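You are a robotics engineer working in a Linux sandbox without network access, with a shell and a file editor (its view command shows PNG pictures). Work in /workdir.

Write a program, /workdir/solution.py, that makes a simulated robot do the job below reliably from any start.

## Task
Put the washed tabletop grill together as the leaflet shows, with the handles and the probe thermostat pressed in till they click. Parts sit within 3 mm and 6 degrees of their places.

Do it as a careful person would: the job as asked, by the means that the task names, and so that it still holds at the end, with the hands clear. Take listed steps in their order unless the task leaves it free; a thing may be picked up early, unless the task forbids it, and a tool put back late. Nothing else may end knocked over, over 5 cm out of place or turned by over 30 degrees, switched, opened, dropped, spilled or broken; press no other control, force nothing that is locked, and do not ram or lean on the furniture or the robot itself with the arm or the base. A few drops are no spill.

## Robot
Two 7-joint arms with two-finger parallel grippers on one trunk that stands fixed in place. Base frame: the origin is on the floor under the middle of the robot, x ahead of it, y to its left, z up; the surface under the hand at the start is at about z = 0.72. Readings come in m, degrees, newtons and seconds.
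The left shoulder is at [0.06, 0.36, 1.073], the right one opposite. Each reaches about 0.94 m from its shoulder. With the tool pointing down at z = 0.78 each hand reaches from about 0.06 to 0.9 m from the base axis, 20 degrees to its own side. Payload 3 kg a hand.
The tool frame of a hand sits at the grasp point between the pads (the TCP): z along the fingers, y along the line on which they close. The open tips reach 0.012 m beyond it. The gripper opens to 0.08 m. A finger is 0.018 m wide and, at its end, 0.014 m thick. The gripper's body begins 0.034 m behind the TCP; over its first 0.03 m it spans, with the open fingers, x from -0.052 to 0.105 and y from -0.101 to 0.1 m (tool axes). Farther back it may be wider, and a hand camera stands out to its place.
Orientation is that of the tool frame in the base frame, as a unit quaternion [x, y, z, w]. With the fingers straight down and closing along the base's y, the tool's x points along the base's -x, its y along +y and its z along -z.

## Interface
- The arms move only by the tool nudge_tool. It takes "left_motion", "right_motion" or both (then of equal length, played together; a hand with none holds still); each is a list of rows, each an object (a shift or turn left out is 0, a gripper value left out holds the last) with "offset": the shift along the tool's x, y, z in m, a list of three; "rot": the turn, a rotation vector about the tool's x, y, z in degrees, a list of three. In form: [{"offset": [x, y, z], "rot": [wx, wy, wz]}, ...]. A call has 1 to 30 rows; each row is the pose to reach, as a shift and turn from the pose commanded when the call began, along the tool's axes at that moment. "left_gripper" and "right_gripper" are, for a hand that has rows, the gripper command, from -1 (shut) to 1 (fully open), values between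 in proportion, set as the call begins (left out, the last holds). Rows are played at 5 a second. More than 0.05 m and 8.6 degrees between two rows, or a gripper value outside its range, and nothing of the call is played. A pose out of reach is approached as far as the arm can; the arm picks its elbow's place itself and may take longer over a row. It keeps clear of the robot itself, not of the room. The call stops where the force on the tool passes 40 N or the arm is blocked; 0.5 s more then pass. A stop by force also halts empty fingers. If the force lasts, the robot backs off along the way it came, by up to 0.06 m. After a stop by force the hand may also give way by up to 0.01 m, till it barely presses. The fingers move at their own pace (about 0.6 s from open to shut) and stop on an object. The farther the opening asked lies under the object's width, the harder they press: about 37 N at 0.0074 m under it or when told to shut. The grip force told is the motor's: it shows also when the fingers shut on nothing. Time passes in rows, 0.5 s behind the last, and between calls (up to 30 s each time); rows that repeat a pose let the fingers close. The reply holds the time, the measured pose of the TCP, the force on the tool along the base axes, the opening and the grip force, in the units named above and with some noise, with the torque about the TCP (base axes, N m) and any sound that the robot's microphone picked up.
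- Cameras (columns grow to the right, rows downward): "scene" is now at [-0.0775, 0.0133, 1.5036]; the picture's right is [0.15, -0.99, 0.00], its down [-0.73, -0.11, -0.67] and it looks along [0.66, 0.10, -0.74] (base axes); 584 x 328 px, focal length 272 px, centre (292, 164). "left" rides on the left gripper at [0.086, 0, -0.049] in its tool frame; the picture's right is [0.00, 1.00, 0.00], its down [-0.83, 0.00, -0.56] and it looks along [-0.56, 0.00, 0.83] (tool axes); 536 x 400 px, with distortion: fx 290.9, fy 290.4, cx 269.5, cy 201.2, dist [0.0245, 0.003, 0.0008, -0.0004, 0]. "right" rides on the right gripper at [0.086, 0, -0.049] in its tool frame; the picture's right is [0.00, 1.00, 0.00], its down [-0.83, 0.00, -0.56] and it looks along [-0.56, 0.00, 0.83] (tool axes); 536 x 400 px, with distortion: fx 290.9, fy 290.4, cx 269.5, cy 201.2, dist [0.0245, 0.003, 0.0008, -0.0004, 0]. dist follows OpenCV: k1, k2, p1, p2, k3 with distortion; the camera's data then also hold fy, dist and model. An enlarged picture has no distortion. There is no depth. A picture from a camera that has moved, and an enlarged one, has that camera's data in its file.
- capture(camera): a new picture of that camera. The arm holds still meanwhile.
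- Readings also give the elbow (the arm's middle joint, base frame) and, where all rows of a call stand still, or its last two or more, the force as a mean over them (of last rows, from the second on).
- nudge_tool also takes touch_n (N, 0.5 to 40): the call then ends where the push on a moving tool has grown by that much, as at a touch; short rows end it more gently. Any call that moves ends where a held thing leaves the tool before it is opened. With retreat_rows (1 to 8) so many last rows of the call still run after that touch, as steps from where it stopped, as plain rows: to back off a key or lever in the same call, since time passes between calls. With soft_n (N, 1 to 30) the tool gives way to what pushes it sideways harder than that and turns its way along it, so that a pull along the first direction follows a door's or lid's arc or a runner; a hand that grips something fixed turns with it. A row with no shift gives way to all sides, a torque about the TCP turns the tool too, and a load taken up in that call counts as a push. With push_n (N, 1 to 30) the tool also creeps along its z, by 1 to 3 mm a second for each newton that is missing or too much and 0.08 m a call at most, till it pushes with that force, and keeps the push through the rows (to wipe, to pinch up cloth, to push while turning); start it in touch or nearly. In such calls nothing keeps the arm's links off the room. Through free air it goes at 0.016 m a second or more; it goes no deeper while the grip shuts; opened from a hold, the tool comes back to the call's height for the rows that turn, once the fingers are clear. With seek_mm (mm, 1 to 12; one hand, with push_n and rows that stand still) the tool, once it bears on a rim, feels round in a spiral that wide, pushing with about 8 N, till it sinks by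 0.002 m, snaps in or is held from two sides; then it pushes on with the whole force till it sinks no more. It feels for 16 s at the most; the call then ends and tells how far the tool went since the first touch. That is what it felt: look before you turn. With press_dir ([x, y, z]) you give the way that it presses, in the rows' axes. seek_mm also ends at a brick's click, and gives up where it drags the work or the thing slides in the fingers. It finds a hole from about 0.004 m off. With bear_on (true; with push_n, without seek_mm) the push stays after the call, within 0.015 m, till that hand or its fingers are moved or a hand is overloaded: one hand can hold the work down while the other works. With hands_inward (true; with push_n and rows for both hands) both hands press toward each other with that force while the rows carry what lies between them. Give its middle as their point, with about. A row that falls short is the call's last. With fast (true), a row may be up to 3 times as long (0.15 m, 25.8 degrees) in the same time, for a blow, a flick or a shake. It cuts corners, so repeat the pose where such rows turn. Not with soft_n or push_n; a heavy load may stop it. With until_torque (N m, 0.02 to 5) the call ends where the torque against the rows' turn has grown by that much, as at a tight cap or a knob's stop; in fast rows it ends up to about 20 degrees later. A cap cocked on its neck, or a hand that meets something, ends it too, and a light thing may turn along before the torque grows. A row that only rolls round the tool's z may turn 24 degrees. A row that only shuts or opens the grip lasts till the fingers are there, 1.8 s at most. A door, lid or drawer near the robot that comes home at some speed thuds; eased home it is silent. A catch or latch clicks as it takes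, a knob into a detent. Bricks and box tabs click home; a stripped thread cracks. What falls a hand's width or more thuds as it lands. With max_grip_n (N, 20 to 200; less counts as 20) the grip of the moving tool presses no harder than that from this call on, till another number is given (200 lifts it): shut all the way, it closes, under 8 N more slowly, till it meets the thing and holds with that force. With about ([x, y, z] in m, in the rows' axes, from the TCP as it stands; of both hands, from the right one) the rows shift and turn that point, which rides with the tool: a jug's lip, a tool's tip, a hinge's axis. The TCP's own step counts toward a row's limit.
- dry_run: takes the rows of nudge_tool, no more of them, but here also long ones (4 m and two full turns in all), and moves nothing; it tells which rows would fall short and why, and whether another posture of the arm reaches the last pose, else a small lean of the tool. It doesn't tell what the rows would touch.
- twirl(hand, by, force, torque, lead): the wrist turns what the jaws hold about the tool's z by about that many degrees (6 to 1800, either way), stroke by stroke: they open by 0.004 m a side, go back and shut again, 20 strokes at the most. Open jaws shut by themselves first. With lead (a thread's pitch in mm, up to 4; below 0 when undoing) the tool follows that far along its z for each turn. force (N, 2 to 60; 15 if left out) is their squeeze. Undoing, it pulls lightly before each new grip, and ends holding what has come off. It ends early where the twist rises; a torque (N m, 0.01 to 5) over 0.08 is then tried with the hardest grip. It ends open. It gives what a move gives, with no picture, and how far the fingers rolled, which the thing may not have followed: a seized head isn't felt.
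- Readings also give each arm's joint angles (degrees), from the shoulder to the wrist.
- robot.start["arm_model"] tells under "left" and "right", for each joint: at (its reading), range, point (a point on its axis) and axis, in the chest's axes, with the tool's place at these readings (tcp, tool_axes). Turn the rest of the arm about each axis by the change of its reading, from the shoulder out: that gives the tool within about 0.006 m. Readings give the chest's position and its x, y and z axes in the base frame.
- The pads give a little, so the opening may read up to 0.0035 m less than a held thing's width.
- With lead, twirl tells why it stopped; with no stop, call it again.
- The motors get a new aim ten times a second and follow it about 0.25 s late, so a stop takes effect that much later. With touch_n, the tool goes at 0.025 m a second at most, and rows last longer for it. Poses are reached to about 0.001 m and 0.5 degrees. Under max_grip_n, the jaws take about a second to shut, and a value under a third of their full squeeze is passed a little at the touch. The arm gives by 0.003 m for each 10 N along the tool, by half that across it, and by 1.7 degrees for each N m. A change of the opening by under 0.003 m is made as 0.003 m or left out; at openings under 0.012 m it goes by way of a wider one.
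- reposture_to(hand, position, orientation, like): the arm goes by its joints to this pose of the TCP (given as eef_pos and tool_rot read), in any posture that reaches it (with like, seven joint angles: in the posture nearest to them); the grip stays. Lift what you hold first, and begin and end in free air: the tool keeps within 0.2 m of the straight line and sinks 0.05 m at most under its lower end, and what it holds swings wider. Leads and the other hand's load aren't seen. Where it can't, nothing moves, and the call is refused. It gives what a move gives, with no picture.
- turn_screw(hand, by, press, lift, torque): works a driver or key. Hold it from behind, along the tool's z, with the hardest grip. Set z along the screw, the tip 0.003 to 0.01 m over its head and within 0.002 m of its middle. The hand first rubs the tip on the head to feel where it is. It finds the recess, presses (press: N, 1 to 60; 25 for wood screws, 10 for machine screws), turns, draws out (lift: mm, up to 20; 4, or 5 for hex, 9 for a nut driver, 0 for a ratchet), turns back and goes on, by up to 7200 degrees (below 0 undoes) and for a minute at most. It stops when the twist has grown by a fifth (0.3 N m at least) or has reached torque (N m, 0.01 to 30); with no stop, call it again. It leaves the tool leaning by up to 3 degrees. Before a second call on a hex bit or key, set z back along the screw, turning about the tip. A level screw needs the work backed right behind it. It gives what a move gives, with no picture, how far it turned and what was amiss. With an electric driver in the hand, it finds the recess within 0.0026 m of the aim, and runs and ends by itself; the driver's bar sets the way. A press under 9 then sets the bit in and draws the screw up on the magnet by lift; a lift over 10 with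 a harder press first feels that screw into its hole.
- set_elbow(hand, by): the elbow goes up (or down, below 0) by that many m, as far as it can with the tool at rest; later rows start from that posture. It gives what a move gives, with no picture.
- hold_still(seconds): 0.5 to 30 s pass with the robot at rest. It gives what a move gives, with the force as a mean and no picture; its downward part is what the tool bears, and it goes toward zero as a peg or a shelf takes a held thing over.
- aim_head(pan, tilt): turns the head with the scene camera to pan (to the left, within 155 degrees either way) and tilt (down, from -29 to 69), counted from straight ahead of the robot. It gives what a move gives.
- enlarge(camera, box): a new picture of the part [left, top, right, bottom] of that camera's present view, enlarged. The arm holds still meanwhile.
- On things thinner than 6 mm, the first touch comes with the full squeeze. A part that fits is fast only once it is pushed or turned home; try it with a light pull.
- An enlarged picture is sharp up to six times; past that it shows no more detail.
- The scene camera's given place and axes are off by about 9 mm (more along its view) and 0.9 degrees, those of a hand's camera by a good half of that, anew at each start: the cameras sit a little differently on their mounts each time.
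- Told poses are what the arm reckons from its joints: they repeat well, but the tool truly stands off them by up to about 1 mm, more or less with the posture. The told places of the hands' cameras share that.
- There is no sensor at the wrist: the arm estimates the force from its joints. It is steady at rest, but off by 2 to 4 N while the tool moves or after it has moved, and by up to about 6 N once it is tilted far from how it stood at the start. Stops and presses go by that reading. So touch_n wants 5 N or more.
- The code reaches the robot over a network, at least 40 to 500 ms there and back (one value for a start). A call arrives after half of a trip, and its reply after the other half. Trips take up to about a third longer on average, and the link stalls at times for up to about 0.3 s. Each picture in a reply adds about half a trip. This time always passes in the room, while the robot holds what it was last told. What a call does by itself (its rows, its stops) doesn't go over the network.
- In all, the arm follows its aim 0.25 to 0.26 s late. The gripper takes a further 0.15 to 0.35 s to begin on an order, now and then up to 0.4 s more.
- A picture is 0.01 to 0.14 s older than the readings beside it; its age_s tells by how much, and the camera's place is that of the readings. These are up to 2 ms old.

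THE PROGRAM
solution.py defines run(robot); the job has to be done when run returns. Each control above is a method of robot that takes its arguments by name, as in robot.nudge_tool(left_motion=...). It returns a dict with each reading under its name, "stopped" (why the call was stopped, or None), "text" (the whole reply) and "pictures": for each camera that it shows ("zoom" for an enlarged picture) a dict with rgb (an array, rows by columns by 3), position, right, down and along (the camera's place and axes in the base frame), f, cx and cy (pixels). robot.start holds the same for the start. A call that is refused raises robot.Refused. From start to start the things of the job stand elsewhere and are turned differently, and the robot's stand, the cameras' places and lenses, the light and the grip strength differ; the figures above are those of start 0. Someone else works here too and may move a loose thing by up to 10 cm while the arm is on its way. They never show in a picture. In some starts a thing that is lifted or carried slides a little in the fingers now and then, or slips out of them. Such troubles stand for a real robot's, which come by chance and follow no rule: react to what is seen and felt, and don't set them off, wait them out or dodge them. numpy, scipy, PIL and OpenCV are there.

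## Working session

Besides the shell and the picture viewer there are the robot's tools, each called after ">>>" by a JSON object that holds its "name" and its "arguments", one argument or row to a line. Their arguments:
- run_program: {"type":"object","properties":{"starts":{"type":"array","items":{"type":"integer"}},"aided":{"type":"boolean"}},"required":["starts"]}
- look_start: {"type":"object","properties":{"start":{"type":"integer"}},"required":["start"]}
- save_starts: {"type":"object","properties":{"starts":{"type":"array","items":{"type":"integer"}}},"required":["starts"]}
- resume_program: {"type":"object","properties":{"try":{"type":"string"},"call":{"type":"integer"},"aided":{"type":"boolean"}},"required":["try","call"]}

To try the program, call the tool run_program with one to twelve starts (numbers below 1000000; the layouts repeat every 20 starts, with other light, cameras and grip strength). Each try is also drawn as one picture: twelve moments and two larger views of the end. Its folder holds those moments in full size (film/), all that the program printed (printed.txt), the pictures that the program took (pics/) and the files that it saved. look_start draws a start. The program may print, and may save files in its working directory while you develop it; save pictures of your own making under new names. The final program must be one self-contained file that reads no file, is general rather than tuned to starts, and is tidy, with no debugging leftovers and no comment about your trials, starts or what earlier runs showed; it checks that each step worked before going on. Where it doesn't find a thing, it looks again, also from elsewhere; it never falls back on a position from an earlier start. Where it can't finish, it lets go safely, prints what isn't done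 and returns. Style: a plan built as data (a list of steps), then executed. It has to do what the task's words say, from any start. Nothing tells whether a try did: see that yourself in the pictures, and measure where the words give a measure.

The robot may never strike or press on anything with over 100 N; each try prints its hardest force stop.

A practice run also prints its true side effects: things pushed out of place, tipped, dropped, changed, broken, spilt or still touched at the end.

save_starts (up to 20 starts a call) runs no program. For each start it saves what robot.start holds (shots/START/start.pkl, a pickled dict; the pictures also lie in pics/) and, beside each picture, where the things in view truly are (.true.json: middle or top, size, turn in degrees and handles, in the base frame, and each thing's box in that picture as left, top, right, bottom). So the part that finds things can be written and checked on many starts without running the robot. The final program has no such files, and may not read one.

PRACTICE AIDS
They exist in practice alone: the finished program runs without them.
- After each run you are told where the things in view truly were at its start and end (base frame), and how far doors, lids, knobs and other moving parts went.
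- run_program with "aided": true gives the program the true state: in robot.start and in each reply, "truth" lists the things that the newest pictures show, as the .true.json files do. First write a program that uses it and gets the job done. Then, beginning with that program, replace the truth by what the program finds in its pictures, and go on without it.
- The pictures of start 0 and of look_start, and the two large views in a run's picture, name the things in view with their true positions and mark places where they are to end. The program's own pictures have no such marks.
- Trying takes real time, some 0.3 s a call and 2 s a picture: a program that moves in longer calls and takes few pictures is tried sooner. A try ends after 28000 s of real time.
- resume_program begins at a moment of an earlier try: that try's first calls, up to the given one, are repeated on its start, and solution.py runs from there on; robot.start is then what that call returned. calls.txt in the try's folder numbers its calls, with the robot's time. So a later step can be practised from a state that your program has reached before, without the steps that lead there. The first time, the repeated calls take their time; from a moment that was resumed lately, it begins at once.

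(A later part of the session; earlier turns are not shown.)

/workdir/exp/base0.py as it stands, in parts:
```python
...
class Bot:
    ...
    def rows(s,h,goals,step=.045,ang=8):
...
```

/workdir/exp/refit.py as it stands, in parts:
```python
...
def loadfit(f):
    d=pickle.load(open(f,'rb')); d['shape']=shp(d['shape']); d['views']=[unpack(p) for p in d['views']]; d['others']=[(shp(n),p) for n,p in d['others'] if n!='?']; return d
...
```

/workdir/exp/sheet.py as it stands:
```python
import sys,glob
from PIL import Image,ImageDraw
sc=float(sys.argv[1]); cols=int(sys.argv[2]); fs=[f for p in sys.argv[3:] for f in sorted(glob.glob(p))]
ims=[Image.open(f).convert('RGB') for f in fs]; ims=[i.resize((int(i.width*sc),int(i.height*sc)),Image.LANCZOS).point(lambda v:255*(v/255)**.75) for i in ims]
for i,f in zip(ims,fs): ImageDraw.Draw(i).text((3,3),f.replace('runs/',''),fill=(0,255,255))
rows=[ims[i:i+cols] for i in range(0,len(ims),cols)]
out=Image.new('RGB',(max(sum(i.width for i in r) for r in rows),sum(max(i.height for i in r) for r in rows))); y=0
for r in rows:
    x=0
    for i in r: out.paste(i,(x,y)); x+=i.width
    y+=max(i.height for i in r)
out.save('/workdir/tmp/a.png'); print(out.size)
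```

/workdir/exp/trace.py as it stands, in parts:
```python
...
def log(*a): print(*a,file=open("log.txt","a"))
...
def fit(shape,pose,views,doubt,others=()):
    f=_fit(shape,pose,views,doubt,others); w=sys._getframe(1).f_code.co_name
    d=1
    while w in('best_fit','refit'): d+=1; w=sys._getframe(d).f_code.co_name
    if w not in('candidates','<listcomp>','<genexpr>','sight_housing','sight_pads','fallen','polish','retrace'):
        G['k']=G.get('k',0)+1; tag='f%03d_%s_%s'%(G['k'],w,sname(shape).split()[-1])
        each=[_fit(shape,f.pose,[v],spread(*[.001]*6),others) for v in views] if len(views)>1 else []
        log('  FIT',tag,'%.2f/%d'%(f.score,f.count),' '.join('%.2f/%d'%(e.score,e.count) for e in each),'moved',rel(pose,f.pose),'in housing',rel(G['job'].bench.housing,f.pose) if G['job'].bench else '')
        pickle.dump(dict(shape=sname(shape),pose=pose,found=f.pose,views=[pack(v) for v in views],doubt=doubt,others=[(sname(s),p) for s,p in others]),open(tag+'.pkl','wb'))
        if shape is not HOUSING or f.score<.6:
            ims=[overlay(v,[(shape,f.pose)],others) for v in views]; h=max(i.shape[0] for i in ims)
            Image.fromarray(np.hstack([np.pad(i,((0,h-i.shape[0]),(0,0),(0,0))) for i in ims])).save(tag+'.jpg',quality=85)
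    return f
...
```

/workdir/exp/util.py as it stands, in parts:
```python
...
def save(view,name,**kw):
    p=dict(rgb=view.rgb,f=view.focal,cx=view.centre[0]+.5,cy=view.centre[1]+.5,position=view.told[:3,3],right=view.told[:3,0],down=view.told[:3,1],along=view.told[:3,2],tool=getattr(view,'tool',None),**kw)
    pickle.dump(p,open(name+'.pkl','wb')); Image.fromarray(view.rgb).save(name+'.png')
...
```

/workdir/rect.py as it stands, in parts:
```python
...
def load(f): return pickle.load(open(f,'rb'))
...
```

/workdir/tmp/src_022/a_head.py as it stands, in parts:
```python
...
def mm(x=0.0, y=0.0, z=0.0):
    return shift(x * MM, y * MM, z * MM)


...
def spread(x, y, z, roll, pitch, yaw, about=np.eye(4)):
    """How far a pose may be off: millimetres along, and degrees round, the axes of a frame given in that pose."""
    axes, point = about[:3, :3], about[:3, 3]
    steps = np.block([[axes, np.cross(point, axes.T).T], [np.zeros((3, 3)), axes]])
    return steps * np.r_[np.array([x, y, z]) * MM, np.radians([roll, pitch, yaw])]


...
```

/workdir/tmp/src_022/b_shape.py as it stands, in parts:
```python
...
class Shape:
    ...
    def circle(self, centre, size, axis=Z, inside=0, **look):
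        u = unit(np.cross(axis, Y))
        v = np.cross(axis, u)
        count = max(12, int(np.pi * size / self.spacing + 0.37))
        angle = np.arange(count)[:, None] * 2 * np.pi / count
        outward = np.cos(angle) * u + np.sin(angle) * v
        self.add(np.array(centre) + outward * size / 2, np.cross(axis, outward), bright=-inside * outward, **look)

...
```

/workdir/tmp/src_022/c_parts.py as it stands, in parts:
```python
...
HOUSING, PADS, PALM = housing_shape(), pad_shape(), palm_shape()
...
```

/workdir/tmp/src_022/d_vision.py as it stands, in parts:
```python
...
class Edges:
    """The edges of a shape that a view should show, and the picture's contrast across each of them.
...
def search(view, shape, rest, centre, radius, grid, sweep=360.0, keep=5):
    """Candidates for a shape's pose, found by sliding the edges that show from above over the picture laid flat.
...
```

```bash
cd /workdir && awk '/^STEP/{on=($2==12)} on' runs/023_start97/log.txt | sed 's/  */ /g; s/\[ /[/g; s/in housing/@/; s/measure_grip_guard//; s/{.touch_n.: \([0-9]*\)}/T\1/' | sed -n 14,48p | cut -c1-170; ls runs/023_start97 | grep "f2[01]"
```

```text
 FIT f208_close_view_housing 0.92/117 moved [-2.7 0.1 0.2 0. 0.1 -0.1] @ [-2.7 0.1 0.2 0. 0.1 -0.1]
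 FIT f209_ 0.90/216 0.91/111 0.87/104 moved [-2.9 -0.2 -2.4 -0.1 1.8 0. ] @ [92.2 2. 97.7 1.4 1.4 -90. ]
 #507 t1104 l go<move<travel n3 err [0.6 0.2 -0.2 0. -0. 0.1] F [-0.4 -1.7 -3.9] gap 1.7 q 
 #508 t1105 l go<move<travel n3 err [-0.2 -0.1 0.4 -0. 0.1 -0.4] F [-0.1 -0.2 -2. ] gap 1.7 q 
 FIT f210_follow_housing_housing 0.87/461 moved [-0. 0.1 -0. -0. -0. 0. ] @ [-0. 0.1 -0. -0. -0. 0. ]
 FIT f211_close_view_housing 0.84/110 moved [-0.6 0. -0.1 -0. 0. -0. ] @ [-3.2 0.1 0.2 0. 0.1 -0.1]
 FIT f212_ 0.90/243 0.91/108 0.87/135 moved [-0.3 -0. -1.1 -0.1 0.1 0. ] @ [92.3 3.1 88.2 1.4 1.6 -89.5]
 #511 t1108 l go<move<line_up n3 err [0.2 0.3 -0.1 0. 0. 0.1] F [-0.2 -1.1 -3. ] gap 1.7 q 
 #512 t1109 l go<move<settle n4 err [-0.2 0. -0. 0. 0. 0.1] F [0.1 0.3 -2. ] gap 1.7 q 
 FIT f213_follow_housing_housing 0.86/460 moved [-0. -0. -0. -0. -0. 0.] @ [-0. -0. -0. -0. -0. 0.]
 FIT f214_close_view_housing 0.92/59 moved [-1.8 -0. -0.1 -0. 0. 0. ] @ [-5.1 0.1 0.1 0. 0.1 -0. ]
 FIT f215_ 0.83/261 0.88/107 0.79/154 moved [-0.6 -0.2 -2. -0.2 0.1 0. ] @ [89.6 0.1 69.3 -0.2 0.3 -90.1]
 FIT f216_ 0.88/270 0.87/107 0.88/163 moved [0.3 -0.4 -2.4 -0.5 -0.7 0. ] @ [89.4 -0.6 67.9 -1. -0.1 -90.1]
 #515 t1112 l go<move<settle n3 err [-0. 0.2 0. 0.2 0.1 0.1] F [0. 0.3 -1.8] gap 1.7 q 
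 #516 t1115 l go<feel<insert n18 T8 err [-1. 0.7 -19.9 -0. -0.3 0.3] F [0.7 -0.3 -1.9] gap 1.7 q [-6 23 21 126 -11 32 -68] stopped in row 10 (left hand): TOUCH 
 INSERT False off [0.6 -0.3 14. ] clicked False
 #517 t1117 l go<feel<put n6 T14 err [-0. -1.1 0.2 0.1 0.2 -0.2] F [0.1 0.5 -2.3] gap 1.7 q 
 #518 t1118 l go<move<travel n4 err [0.1 0. -0.3 0. -0. -0. ] F [0.3 -1.2 -1.8] gap 1.7 q 
 #519 t1120 l go<move<travel n3 err [-0.3 0.1 0.6 -0.2 -0.1 -0.1] F [-0.2 -0.2 -1.2] gap 1.7 q 
 #520 t1121 l go<move<travel n3 err [1.3 0.1 -0.3 -0.2 -0.1 -0.1] F [0.3 -0.7 -2. ] gap 1.7 q 
 FIT f217_follow_housing_housing 0.86/460 moved [0. -0. -0. -0. -0. -0.] @ [0. -0. -0. -0. -0. -0.]
 FIT f218_close_view_housing 0.70/85 moved [0.1 0.1 -0. -0. -0. -0.1] @ [-3.1 0.2 0.2 0. 0.1 -0.1]
 FIT f219_ 0.89/196 0.84/108 0.90/87 moved [-0.6 0.1 -0.4 0. 0.3 -0. ] @ [93. 1.3 99.9 0.3 0. -89.8]
 #523 t1124 l go<move<travel n3 err [-0.1 -0. 0.2 -0. -0. -0. ] F [-0.1 -0.2 -2.3] gap 1.7 q 
 #524 t1125 l go<move<travel n3 err [-0.9 -0.7 -0.2 0.3 -0.1 0.3] F [1.6 -0.3 -1.8] gap 1.7 q 
 FIT f220_follow_housing_housing 0.86/460 moved [-0. 0. -0. -0. -0. -0.] @ [-0. 0. -0. -0. -0. -0.]
 FIT f221_close_view_housing 0.98/116 moved [-0.3 0.1 -0.2 0. 0. -0.1] @ [-3.4 0.4 -0. 0. 0.1 -0.2]
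 FIT f222_ 0.91/229 0.86/107 0.93/122 moved [0.3 -0.1 -0.1 -0.1 0.1 -0. ] @ [91.8 -0.6 92.2 -0.1 0.5 -90.2]
 #527 t1128 l go<move<line_up n3 err [0. 0.4 -0.3 -0. 0.2 -0.3] F [1.1 -1.4 -0.7] gap 1.7 q 
 #528 t1129 l go<move<settle n4 err [0.2 0.2 0.9 0.1 -0. 0.2] F [-1.4 -0.3 -2.4] gap 1.7 q 
 FIT f223_follow_housing_housing 0.86/460 moved [-0. 0. -0. -0. -0. 0.] @ [-0. 0. -0. -0. -0. 0.]
 FIT f224_close_view_housing 0.93/61 moved [-1.6 -0.1 -0.1 -0. 0. 0.1] @ [-5. 0.3 -0.1 -0. 0.1 -0.2]
 FIT f225_ 0.80/242 0.95/89 0.73/155 moved [-0.3 0.2 -2.3 0.2 -0. -0.1] @ [91.6 0.5 67.4 0. -0.3 -90.4]
 FIT f226_ 0.83/244 0.96/88 0.75/155 moved [-0.5 0.7 -2.6 0.5 -0.2 -0.1] @ [92. 0.4 67. 0.2 -0.6 -90.4]
 #531 t1132 l go<move<settle n3 err [0.5 0.1 -1. -0.4 -0.1 -0.2] F [1.7 -0.3 -2.4] gap 1.7 q 
f200_close_view_housing.pkl
f201_measure_grip_guard.jpg
f201_measure_grip_guard.pkl
f202_follow_housing_housing.pkl
f203_close_view_housing.pkl
f204_measure_seat_guard.jpg
f204_measure_seat_guard.pkl
f205_follow_housing_housing.pkl
f206_take_guard.jpg
f206_take_guard.pkl
f207_follow_housing_housing.pkl
f208_close_view_housing.pkl
f209_measure_grip_guard.jpg
f209_measure_grip_guard.pkl
f210_follow_housing_housing.pkl
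f211_close_view_housing.pkl
f212_measure_grip_guard.jpg
f212_measure_grip_guard.pkl
f213_follow_housing_housing.pkl
f214_close_view_housing.pkl
f215_measure_grip_guard.jpg
f215_measure_grip_guard.pkl
f216_measure_grip_guard.jpg
f216_measure_grip_guard.pkl
f217_follow_housing_housing.pkl
f218_close_view_housing.pkl
f219_measure_grip_guard.jpg
f219_measure_grip_guard.pkl
```

```bash
cd /workdir && python3 exp/sheet.py 0.6 1 'runs/023_start97/f209_*.jpg' 'runs/023_start97/f215_*.jpg' 'runs/023_start97/f225_*.jpg'
```

```text
(1008, 1068)
```

View /workdir/tmp/a.png

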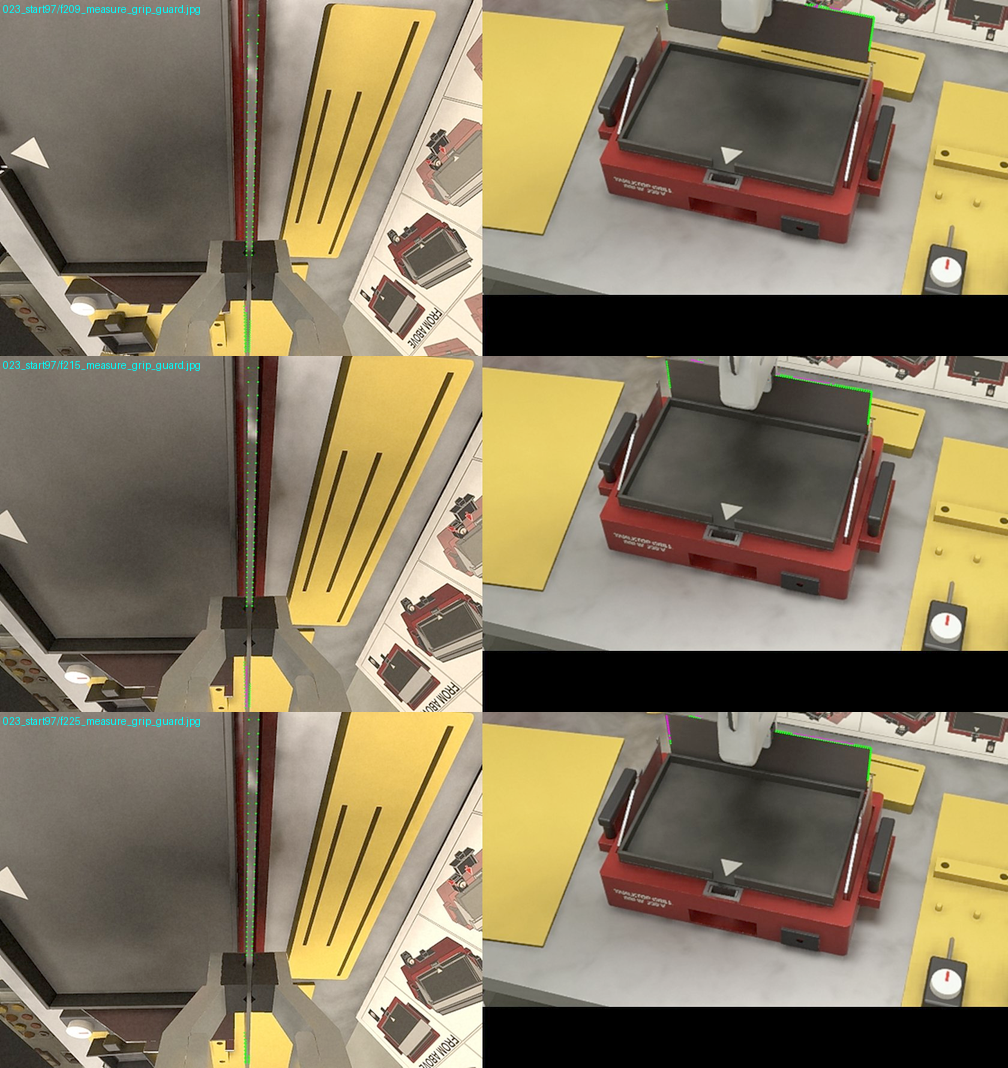

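```bash
cd /workdir && cat > exp/hist.py <<'P'
import sys,re,pickle,numpy as np
d='runs/'+sys.argv[1]; st=None; rows={}
for l in open(d+'/log.txt'):
    if l.startswith('STEP'): st=int(l.split()[1]); rows.setdefault(st,[])
    if 'close_view_housing' in l and st is not None:
        v=[float(x) for x in re.search(r'in housing \[(.*?)\]',l).group(1).split()]; rows[st].append('%.1f,%.1f(%s)'%(v[0],v[1],l.split()[2].split('/')[1]))
for st,r in rows.items():
    H=pickle.load(open(d+'/state%02d.pkl'%st,'rb'))['housing']
    print(st,(H[:3,3]*1000).round(1),' '.join(r[:int(sys.argv[2]) if len(sys.argv)>2 else 7]))
P
python3 exp/hist.py 023_start97; grep "measure_seat_plate\|ISAT" runs/023_start97/log.txt | sed -n 8,11p | cut -c1-170;  python3 exp/hist.py 022_start97 | sed -n 8,13p
```

```text
0 [514.1 214.6 719.3] 0.9,-0.4(459) 1.2,-0.3(381) 1.2,-0.0(328) 0.0,0.0(0) 0.0,0.0(0) 0.0,0.0(0) 1.4,-0.3(54)
1 [514.  214.6 719.3] 0.0,0.0(0) 1.7,-0.0(136) 1.6,-0.1(491)
2 [514.  214.6 719.3] 1.1,-1.6(241) 1.2,-1.9(213) 1.2,-1.5(208)
3 [514.  214.6 719.3] 1.2,-1.7(356) 1.5,-1.9(257) 1.2,-1.8(381)
4 [514.  214.6 719.2] 1.9,-1.1(204) 1.8,-1.1(162) 1.9,-1.4(147)
5 [514.  214.6 719.2] 0.8,-1.7(261) 0.9,-1.6(169) 1.0,-1.7(261)
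6 [514.  214.6 719.2] 0.4,0.9(99) 0.3,1.3(42) 0.4,1.3(21)
7 [514.  214.6 719.2] 0.0,0.0(0) 0.0,0.0(0) 1.6,-0.0(41)
8 [513.9 214.5 719.2] -1.5,-0.7(131) -2.6,-0.8(106) -1.5,-1.0(139)
9 [513.9 214.6 719.2] 1.4,-0.1(150) 1.5,-0.4(149) 1.5,-0.2(155)
10 [513.9 214.6 719.2] 1.9,1.4(191) 1.5,-0.6(116) 1.1,-0.7(107) 2.2,-0.8(160)
11 [513.8 214.5 719.2] 1.4,-1.3(192) 1.4,-1.3(122) 1.4,-1.1(135) 1.5,-1.0(207)
12 [513.9 214.6 719.2] -2.7,0.1(117) -3.2,0.1(110) -5.1,0.1(59) -3.1,0.2(85) -3.4,0.4(116) -5.0,0.3(61) -3.1,0.4(62)
13 [513.9 214.6 719.2] 0.1,0.0(1) 0.0,0.0(0) -0.3,-0.0(31)
14 [513.8 214.5 719.2] 0.7,0.1(145) 0.0,0.0(0) 0.0,0.0(0) 0.6,-0.6(49)
15 [513.9 214.5 719.2] -0.3,-0.1(38) -0.1,0.4(13) -0.3,-0.1(0) -0.4,0.2(47) 0.5,-0.5(94) 1.1,-0.0(140) 1.3,0.1(200)
  ISAT True [ 1.2 -1.1  0.1 -0.  -0.2  0.1]
  ISAT True [-0.1  0.4  0.6 -0.   0.3  0. ]
  ISAT True [-0.1  0.4  0.6 -0.   0.3  0. ]
  ISAT True [-0.2  0.3  0.3 -0.1 -0.5  0. ]
7 [514.1 214.6 719.3] 0.0,0.0(0) 0.0,0.0(0) 1.3,-0.0(40)
8 [514.1 214.5 719.3] 2.0,-0.7(129) 2.5,-0.6(109) 2.3,-0.9(136)
9 [514.2 214.6 719.3] 0.9,-0.3(176) 1.1,-0.3(149) 1.1,-0.3(213)
10 [514.1 214.7 719.3] 1.8,-0.9(117) 1.9,1.5(112) 1.3,1.9(135) 1.7,-0.8(135) 1.8,-0.7(111) 1.6,-0.7(103) 1.8,-0.8(124)
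11 [514.1 214.6 719.4] 1.4,-1.5(187) 1.1,-1.2(156) 1.3,-1.3(153) 1.4,-1.2(208)
12 [514.1 214.7 719.3] 1.0,0.0(116) 1.7,0.0(110) 1.4,0.0(98) -1.6,0.1(203)
```

```bash
cd /workdir && cat > exp/mends2.py <<'P'
import sys,re,glob,numpy as np
np.set_printoptions(precision=1,suppress=True,linewidth=200)
allr=[]
for d in sorted(glob.glob('runs/02[123]_*')):
    st=None; rows=[]
    for l in open(d+'/log.txt'):
        if l.startswith('STEP'): st=int(l.split()[1])
        if l.startswith(' TAKE'): arm=l.split(' hold')[0].split()[-1][0]
        if l.startswith(' LOOK'): arm=l.split(' seat')[0].split()[-1][0]; st=20
        if 'close_view_housing' in l and st is not None:
            v=[float(x) for x in re.search(r'in housing \[(.*?)\]',l).group(1).split()]; sc,n=l.split()[2].split('/')
            if float(sc)>.6 and int(n)>50: rows.append((st,arm=='l',int(n),*v))
    if not rows: continue
    R=np.array(rows); s=d[5:]
    for a in (1,0):
        r=R[(R[:,1]==a)&(R[:,2]>130)&(R[:,0]<10)]
        if not len(r): s+='  none'; continue
        m=np.median(r[:,3:6],0); late=R[(R[:,1]==a)&(R[:,0]>=10)]
        s+='  %s n%2d %s sd %s'%('rl'[a],len(r),m,r[:,3:6].std(0))
        if len(late): s+=' late %s'%np.median(late[:,3:6],0); allr+=[(*x[3:6],*(x[3:6]-m),*(x[3:6]-np.median(R[(R[:,2]>130)&(R[:,0]<10)][:,3:6],0))) for x in late]
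    if len(sys.argv)>1: print(s)
A=np.abs(np.array(allr)); np.set_printoptions(precision=2)
print('median',np.median(A,0)); print('90%',np.percentile(A,90,0)); print('97%',np.percentile(A,97,0))
P
python3 exp/mends2.py 1 | tail -27 | cut -c1-170
```

```text
022_start82  l n15 [-1.6  0.   0. ] sd [1.  0.4 0.2] late [-0.5 -0.1  0.2]  r n10 [ 0.3 -0.2 -0.2] sd [0.3 0.6 0.4] late [-0.6  0.8 -0.4]
022_start83  l n 6 [1.3 0.5 0.8] sd [0.6 0.5 0.3] late [1.9 0.2 0.3]  r n13 [-0.5 -0.5 -0.1] sd [1.  0.5 0.2]
022_start85  l n10 [ 1.2  0.1 -0.2] sd [0.6 0.4 0.3] late [ 1.4  0.1 -0.2]  r n 6 [-0.4 -0.5  0. ] sd [0.9 0.5 0.3] late [-0.6  0.   0. ]
022_start86  l n 9 [-0.6 -0.8 -0.3] sd [0.8 0.8 0.2] late [ 0.3 -0.6 -0.1]  r n10 [-0.6  0.4  0.1] sd [0.7 0.7 0.5] late [-1.5 -0.2  0. ]
022_start92  l n10 [ 0.8 -0.5  0.1] sd [1.  0.3 0.1] late [ 0.6 -0.3  0. ]  r n13 [-0.3  0.4  0. ] sd [0.7 0.6 0.5]
022_start93  l n11 [ 0.6  0.6 -0.1] sd [0.3 0.2 0.2] late [0.9 0.9 0. ]  r n 6 [ 0.1  0.3 -0.4] sd [0.8 0.2 0.1] late [-0.1 -0.8  0.1]
022_start94  l n 9 [0.9 0.4 0.6] sd [0.4 0.2 0.3] late [1.4 0.4 0.2]  r n10 [ 0.6 -0.3 -0.3] sd [1.  0.5 0.2]
022_start95  l n21 [-0.7  0.8 -0.3] sd [0.5 0.5 0.2] late [-0.2  0.6 -0.2]  r n 1 [ 0.3  0.  -0.3] sd [0. 0. 0.] late [ 0.2  1.3 -0.1]
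022_start96  l n12 [-0.3 -0.4 -0.2] sd [0.8 0.7 0.1] late [ 0.4 -0.1 -0.2]  r n 6 [-0.7  1.  -0.1] sd [0.9 0.7 0.2] late [-1.2  0.9 -0.3]
022_start97  l n 9 [ 1.6 -0.4  0.6] sd [0.3 0.5 0.2] late [ 1.4 -0.7  0.3]  r n10 [ 0.2  0.5 -0.2] sd [0.9 0.6 0.1] late [0.4 0.1 0.2]
022_start98  l n 4 [0.8 0.4 0.3] sd [0.3 0.4 0.1] late [ 1.8 -0.2  0.2]  r n14 [ 0.6  0.4 -0.2] sd [1.1 0.6 0.2] late [-0.6 -0.5 -0.5]
022_start99  l n 7 [-1.4  0.4 -1.3] sd [0.6 0.2 0.4] late [-1.5  0.6 -0.7]  r n12 [ 0.4 -0.2 -0.1] sd [0.3 0.2 0.2]
023_start53  l n12 [ 0.3 -2.2 -0.5] sd [0.6 0.9 0.3] late [ 0.4 -1.5 -0.1]  r n 6 [-0.2  0.6 -0.1] sd [1.1 0.3 0.2] late [ 0.1  0.1 -0.1]
023_start74  l n 9 [-0.8 -1.3 -0.2] sd [1.  0.5 0.3] late [ 0.5 -0.6  0. ]  r n 9 [-1.1  0.  -0.3] sd [0.8 0.4 0.2] late [ 0.6 -0.5 -0.1]
023_start80  l n12 [ 0.2 -0.8 -0.8] sd [0.3 0.2 0.3] late [ 0.6 -0.6 -0.3]  r n 6 [-1.6 -0.8 -0.2] sd [0.3 0.2 0.1] late [-1.6 -0.6  0. ]
023_start81  l n 9 [ 1.  -1.   0.6] sd [1.2 0.5 0.2] late [ 0.9 -0.6  0.2]  r n 8 [-0.5 -0.1 -0.2] sd [0.6 0.3 0.1] late [-0.5  0.1 -0.1]
023_start84  l n 8 [-1.8 -0.3 -0.2] sd [0.3 0.4 0.5] late [-0.5  0.1 -0.3]  r n13 [ 0.5  0.  -0.2] sd [0.6 0.4 0.2] late [ 0.4 -0.2 -0.1]
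023_start87  l n11 [ 0.8 -1.8  0.3] sd [0.3 0.6 0.2] late [ 0.8 -0.8  0.1]  r n 9 [ 1.1 -0.1 -0.1] sd [1.2 0.2 0.1] late [ 0.9 -0.1  0.2]
023_start88  l n12 [ 1.6 -1.5  0.3] sd [0.8 0.6 0.2] late [1.5 0.  0.2]  r n10 [-1.  -0.1  0. ] sd [1.  0.5 0.7] late [-0.8 -0.2 -0.1]
023_start89  l n11 [ 1.2  0.2 -0.1] sd [0.2 0.2 0.2] late [ 1.   0.3 -0.1]  r n 6 [ 0.7 -0.1 -0.1] sd [0.4 0.2 0.2] late [0.3 0.1 0. ]
023_start90  l n11 [-0.7 -0.9 -1.2] sd [0.3 0.5 0.4] late [-0.9  0.  -0.2]  r n 5 [-1.   0.   0.1] sd [0.9 0.4 0.2] late [-1.2  0.3 -0.1]
023_start91  l n 5 [ 0.2  0.4 -0.2] sd [0.3 0.3 0.3] late [ 0.5  0.2 -0.3]  r n16 [ 0.6  0.2 -0.2] sd [0.6 0.3 0.2] late [0.8 0.1 0.1]
023_start97  l n17 [ 1.2 -1.5  0.8] sd [1.  0.6 0.3] late [-4.4  0.  -0.2]  r n 6 [ 1.3 -0.2  0.1] sd [0.2 0.1 0.2] late [ 0.9 -0.1  0.1]
023_start98  l n 4 [ 0.2 -0.3 -0.2] sd [0.7 0.1 0.3] late [ 1.5 -0.3  0.4]  r n12 [-0.7 -0.1 -0.1] sd [1.1 0.3 0.2] late [ 0.9  0.1 -0.1]
median [0.9  0.3  0.2  0.6  0.5  0.25 0.7  0.4  0.25]
90% [2.7  1.2  0.6  3.6  1.52 0.85 3.25 1.2  0.7 ]
97% [4.79 1.7  1.   5.89 2.   1.2  5.89 1.9  1.  ]
```

```bash
cd /workdir && cat exp/refit.py | head -30; sed -n 1,60p src/c_parts.py
```

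```text
from dev import *
import dev
KINDS=[v for v in list(vars(dev).values()) if isinstance(v,Kind)]
def rel(A,B): s=as_step(inv(A)@B); return np.r_[s[:3]*1000,np.degrees(s[3:])].round(1)
def shp(n): return HOUSING if n=='housing' else next(k.shape for k in KINDS if k.name==n)
def unpack(p):
    v=View(p); v.tool=p.get('tool'); v.blockers=[]
    for planes,frame,pose in p['blockers']:
        b=Shape(); b.planes,b.frame=planes,frame; v.blockers.append((b,pose))
    return v
def loadfit(f):
    d=pickle.load(open(f,'rb')); d['shape']=shp(d['shape']); d['views']=[unpack(p) for p in d['views']]; d['others']=[(shp(n),p) for n,p in d['others'] if n!='?']; return d
if __name__=='__main__':
    fs=sorted(glob.glob(sys.argv[1])); R={}
    for f in fs:
        d=loadfit(f); s=f.split('_')[-1][:5]
        for fin,ne,k in eval(sys.argv[2]):
            Edges.FINEST=fin*MM; dev.NEFF=ne
            r=fit(d['shape'],d['pose'],d['views'],d['doubt']*k,d['others']); m=rel(d['pose'],r.pose)
            s+=' | %.2f %s'%(r.score,' '.join('%4.1f'%x for x in m)); R.setdefault((fin,ne,k),[]).append(np.r_[r.score,abs(m)])
        if len(sys.argv)>3: print(s)
    for k,v in R.items(): print(k,np.mean(v,0),np.min(v,0)[0].round(2))
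def housing_shape():
    s = Shape(3)
    s.rectangle((-78, 78), (-118, 118), 62)
    s.rectangle((-78, 78), (-118, 118), 38.2)
    s.rectangle((84.85, 93.15), (-121.5, 121.5), 62, inside=-1)
    s.rectangle((-97, -81), (-16, 16), 62, inside=-1)
    s.loop([(-100, -39, 9.4), (-100, 39, 9.4), (-100, 39, 34.1), (-100, -39, 34.1)])
    s.box((-104, -100), (-108, -68), (10, 38))
    s.circle((-104, -88, 24), 8, axis=X)
    s.block((-80, 80), (-120, 120), (4, 38))
    for side in (1, -1):
        s.line((-93, 140 * side, 62), (93, 140 * side, 62))
        s.line((100 * side, -133, 62), (100 * side, 133, 62))
        s.block((-96, 96), sorted((118 * side, 140 * side)), (4, 62))
        s.block(sorted((78 * side, 100 * side)), (-136, 136), (4, 62))
        s.rectangle((-66.5, 76.5), (124.85 * side, 133.15 * side), 62, inside=-1)
        s.block((-48, 48), sorted((140 * side, 164 * side)), (38, 50))
        s.line((-48, 164 * side, 50), (48, 164 * side, 50))
        s.rod((12 * side, -74, 38), (12 * side, -74, 50), 6)
        s.circle((12 * side, -74, 53), 3.2)
        for end in (1, -1):
            s.line((48 * end, 140 * side, 50), (48 * end, 164 * side, 50))
            s.circle((34 * end, 153 * side, 50), 8.5, inside=-1)
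            s.rod((55 * end, 95 * side, 38), (55 * end, 95 * side, 52), 8)
            s.circle((55 * end, 95 * side, 55), 4.8)
    return s


def chute_shape():
    s = Shape(1.5)
    s.block((-9, 9), (-20, 20), (24, 26))
    s.block((-5.1, 5.1), (-13, 13), (0, 24))
    s.rectangle((-9, 9), (-20, 20), 26, inside=1)
    s.rectangle((-5.3, 5.3), (-16.3, 16.3), 26, inside=-1)
    s.rectangle((-9, 9), (-20, 20), 24)
    s.rectangle((-5.1, 5.1), (-13, 13), 0)
    for i, j in itertools.product((1, -1), repeat=2):
        s.line((5.1 * i, 13 * j, 0), (7 * i, 15 * j, 24))
    return s


def reflector_shape():
    s = Shape(3)
    s.block((-70, 70), (-110, 110), (0, 1.5))
    s.box((-1.5, 1.5), (-19.8, 19.8), (1.5, 18.8))
    s.rectangle((-70, 70), (-110, 110), 11)
    s.rectangle((-68, 68), (-108, 108), 11)
    s.rectangle((-70, 70), (-110, 110), 0)
    for side in (1, -1):
        s.block(sorted((70 * side, 68 * side)), (-110, 110), (0, 11))
        s.block((-70, 70), sorted((110 * side, 108 * side)), (0, 11))
        s.circle((12 * side, -74, 1.5), 8.6, mark=1)
        for end in (1, -1):
            s.circle((55 * side, 95 * end, 1.5), 10.2)
    return s


def insulator_shape():
    s = Shape(1.5)
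    s.rod((0, 0, 0), (0, 0, 26), 18)
```

```bash
cd /workdir && cat > tmp/t2.py <<'P'
from exp.refit import *
ims=[]
for f in ('runs/023_start97/f208_close_view_housing.pkl','runs/023_start97/f214_close_view_housing.pkl'):
    d=loadfit(f); v=d['views'][0]
    H=pickle.load(open('runs/023_start97/state12.pkl','rb'))['housing']
    row=[]
    for dx in (1.4,-2.7 if '208' in f else -5):
        im=cv2.resize((255*(v.rgb/255.)**.6).astype('u1'),None,fx=3,fy=3,interpolation=cv2.INTER_CUBIC)
        r=fit(HOUSING,H@mm(dx),[v],spread(*[.01]*6),d['others']); e=Edges(v,HOUSING,H@mm(dx),3,d['others']); print(dx,r.score,r.count)
        for p in e.pixels: cv2.circle(im,tuple(int(x*16) for x in (p+.5)*3-.5),20,(0,255,0),-1,cv2.LINE_AA,4)
        row.append(im[300:900,600:1050])
    ims+=row
Image.fromarray(np.hstack(ims)).save('tmp/a.png')
P
./py tmp/t2.py
```

```text
1.4 0.6490282425217133 118
-2.7 0.9104030323204769 118
1.4 0.8324282711293673 100
-5 0.923484423166901 58
```

View /workdir/tmp/a.png

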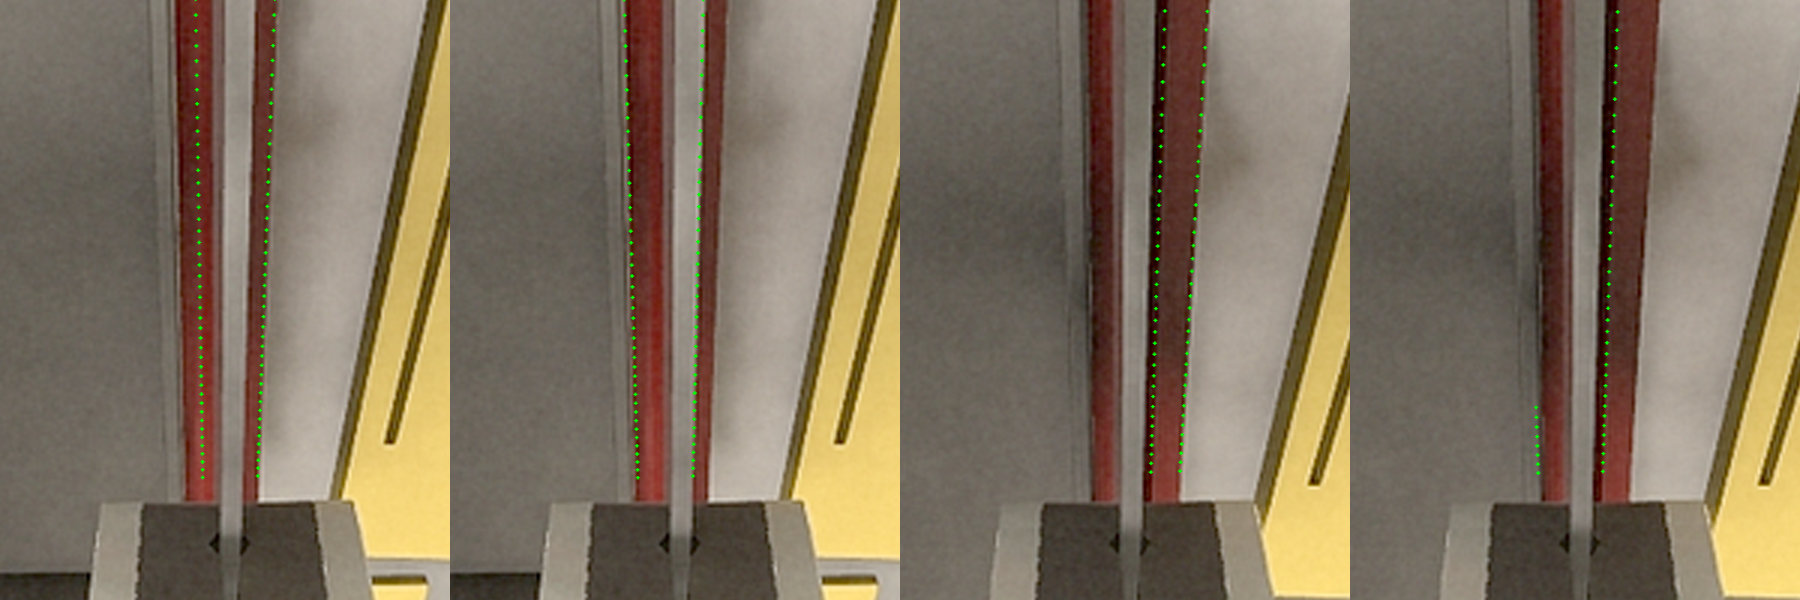

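```bash
cd /workdir && cat src/b_shape.py
```

```text
# --------------------------------------------------------------------------------------------------------- shapes

class Shape:
    """A rigid thing as points along its edges, and convex solids that hide what lies behind them.

    An edge with a radius stands for a round rod or a rounded corner, of which only the outline shows. An edge may
    have a side that is known to be the brighter one; unless the shape is painted so, this is due to the light from
    above and holds only while that face lies level.
    """
    SIDES = 10

    def __init__(self, spacing=2.5, painted=False):
        self.spacing, self.painted = spacing, painted
        self.edges = []
        self.planes = np.zeros((0, self.SIDES, 4))
        self.frame = np.zeros((0, 3))
        self.filling = np.zeros((0, 3))

    def add(self, points, tangents, radius=0.0, faces=((0, 0, 0), (0, 0, 0)), bright=(0, 0, 0), glare=0, mark=0):
        rows = np.zeros((len(points), 18))
        rows[:, 0:3], rows[:, 3:6], rows[:, 6] = points * MM, tangents, radius * MM
        rows[:, 7:13], rows[:, 13:16], rows[:, 16], rows[:, 17] = np.ravel(faces), bright, glare, mark
        self.edges = np.vstack([self.edges, rows]) if len(self.edges) else rows

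    def line(self, a, b, **look):
        a, b = np.array(a, float), np.array(b, float)
        length = np.linalg.norm(b - a)
        count = max(int(length / self.spacing + 0.37), min(3, int(length + 0.37)), 1)
        self.add(a + np.outer((np.arange(count) + 0.5) / count, b - a), unit(b - a), **look)

    def loop(self, corners, inside=0, **look):
        """A closed flat outline; inside is 1 where it encloses something brighter and -1 for something darker."""
        corners = np.array(corners, float)
        for a, b in zip(corners, np.roll(corners, -1, 0)):
            inward, along = corners.mean(0) - a, unit(b - a)
            self.line(a, b, bright=inside * unit(inward - along * (inward @ along)), **look)

    def rectangle(self, xs, ys, z, **look):
        self.loop([(xs[0], ys[0], z), (xs[1], ys[0], z), (xs[1], ys[1], z), (xs[0], ys[1], z)], **look)

    def circle(self, centre, size, axis=Z, inside=0, **look):
        u = unit(np.cross(axis, Y))
        v = np.cross(axis, u)
        count = max(12, int(np.pi * size / self.spacing + 0.37))
        angle = np.arange(count)[:, None] * 2 * np.pi / count
        outward = np.cos(angle) * u + np.sin(angle) * v
        self.add(np.array(centre) + outward * size / 2, np.cross(axis, outward), bright=-inside * outward, **look)

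    def prism(self, outline, depth):
        """A solid: a flat convex outline swept along the vector depth."""
        outline, depth = np.array(outline, float) * MM, np.array(depth, float) * MM
        corners = np.vstack([outline, outline + depth])
        normals = unit(np.vstack([np.cross(np.roll(outline, -1, 0) - outline, depth), -depth, depth]))
        anchors = np.vstack([outline, outline[0], outline[0] + depth])
        normals *= np.sign(np.sum(normals * (anchors - corners.mean(0)), 1, keepdims=True))
        planes = np.c_[normals, np.sum(normals * anchors, 1)]
        self.planes = np.concatenate([self.planes, planes[np.arange(self.SIDES) % len(planes)][None]])
        bottom, top = np.split(corners, 2)
        for a, b in zip([*bottom, *top, *bottom], [*np.roll(bottom, 1, 0), *np.roll(top, 1, 0), *top]):
            self.frame = np.vstack([self.frame, np.linspace(a, b, int(np.linalg.norm(b - a) / 0.008) + 2)])
        self.filling = np.vstack([self.filling, 0.6 * corners + 0.4 * corners.mean(0)])

    def block(self, xs, ys, zs):
        self.prism([(xs[0], ys[0], zs[0]), (xs[1], ys[0], zs[0]), (xs[1], ys[1], zs[0]), (xs[0], ys[1], zs[0])],
                   (0, 0, zs[1] - zs[0]))

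    def rod(self, a, b, size, **look):
        a, b = np.array(a, float), np.array(b, float)
        along = unit(b - a)
        u = unit(np.cross(along, X if abs(along[0]) < 0.9 else Y))
        angle = np.arange(8)[:, None] * np.pi / 4
        self.prism(a + size / 2 * (np.cos(angle) * u + np.sin(angle) * np.cross(along, u)), b - a)
        self.line(a, b, radius=size / 2, **look)

    def box(self, xs, ys, zs, rounding=0.0, **look):
        """A solid box with its twelve edges."""
        self.block(*[(low + 0.3 * rounding, high - 0.3 * rounding) for low, high in (xs, ys, zs)])
        inner = np.array([xs, ys, zs], float) + (rounding, -rounding)
        for axis, i, j in itertools.product(range(3), range(2), range(2)):
            u, v = (axis + 1) % 3, (axis + 2) % 3
            ends = np.zeros((2, 3))
            ends[:, axis], ends[:, u], ends[:, v] = inner[axis], inner[u, i], inner[v, j]
            faces = np.eye(3)[u] * (2 * i - 1), np.eye(3)[v] * (2 * j - 1)
            self.line(*ends, radius=rounding, faces=faces, **look)

    def outline(self, eye, up=Z):
        """The edges as they face an eye in the shape's frame: points, tangents, brighter sides and marks."""
        e = self.edges
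        sharp = e[e[:, 6] == 0]
        lit = self.painted | (np.abs(np.cross(sharp[:, 3:6], sharp[:, 13:16]) @ up) > 0.6)
        parts = [np.c_[sharp[:, 0:6], sharp[:, 13:16] * lit[:, None], sharp[:, 17]]]
        e = e[e[:, 6] > 0]
        ray = eye - e[:, 0:3]
        ray -= e[:, 3:6] * np.sum(ray * e[:, 3:6], 1, keepdims=True)
        sine = np.minimum(e[:, 6:7] / np.maximum(np.linalg.norm(ray, axis=1, keepdims=True), 1e-9), 1)
        for side in (1, -1):
            outward = side * np.cross(e[:, 3:6], unit(ray)) * np.sqrt(1 - sine ** 2) + unit(ray) * sine
            shows = (np.sum(outward * e[:, 7:10], 1) >= 0) & (np.sum(outward * e[:, 10:13], 1) >= 0)
            rows = np.c_[e[:, 0:3] + outward * e[:, 6:7], e[:, 3:6], -outward * e[:, 16:17], e[:, 17]]
            parts.append(rows[shows])
        rows = np.vstack(parts)
        return rows[:, 0:3], rows[:, 3:6], rows[:, 6:9], rows[:, 9]

    def hides(self, eye, points, margin):
        """Which of the points, given in the shape's frame, are hidden from the eye by the solids grown by margin."""
        if not len(self.planes) or not len(points) or self.beside(np.vstack([eye, points])):
            return np.zeros(len(points), bool)
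        normals = self.planes[..., :3]
        room = (self.planes[..., 3] + margin - normals @ eye)[..., None]
        rate = normals @ (points - eye).T
        rate[np.abs(rate) < 1e-12] = 1e-12
        at = room / rate
        enters = np.where(rate < 0, at, 0).max(1)
        leaves = np.where(rate > 0, at, 1).min(1)
        return (enters < leaves).any(0)

    def bounds(self):
        return np.array([self.frame.min(0), self.frame.max(0)])

    def middle(self):
        return self.bounds.mean(0)

    def size(self):
        return np.linalg.norm(self.bounds[1] - self.bounds[0])

    def beside(self, points):
        """Whether all the points lie beyond one side of the shape's bounds."""
        return np.any(points.min(0) > self.bounds[1] + MM) or np.any(points.max(0) < self.bounds[0] - MM)

    def distance(self, points, most):
        """How far the nearest of the points, given in the shape's frame, is from the solids; below zero within."""
        points = points[np.all((points > self.bounds[0] - most) & (points < self.bounds[1] + most), 1)]
        return (self.planes[..., :3] @ points.T - self.planes[..., 3:]).max(1).min(initial=most)


def room_between(bodies, others, most=0.02):
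    """The least distance between two lists of (shape, pose), as far as it is under most."""
    for (a, pose_a), (b, pose_b) in itertools.product(bodies, others):
        if np.linalg.norm(apply(pose_a, a.middle) - apply(pose_b, b.middle)) < (a.size + b.size) / 2 + most:
            relative = inv(pose_a) @ pose_b
            most = min(most, a.distance(apply(relative, b.frame), max(most, 0)),
                       b.distance(apply(inv(relative), a.frame), max(most, 0)))
    return most
```

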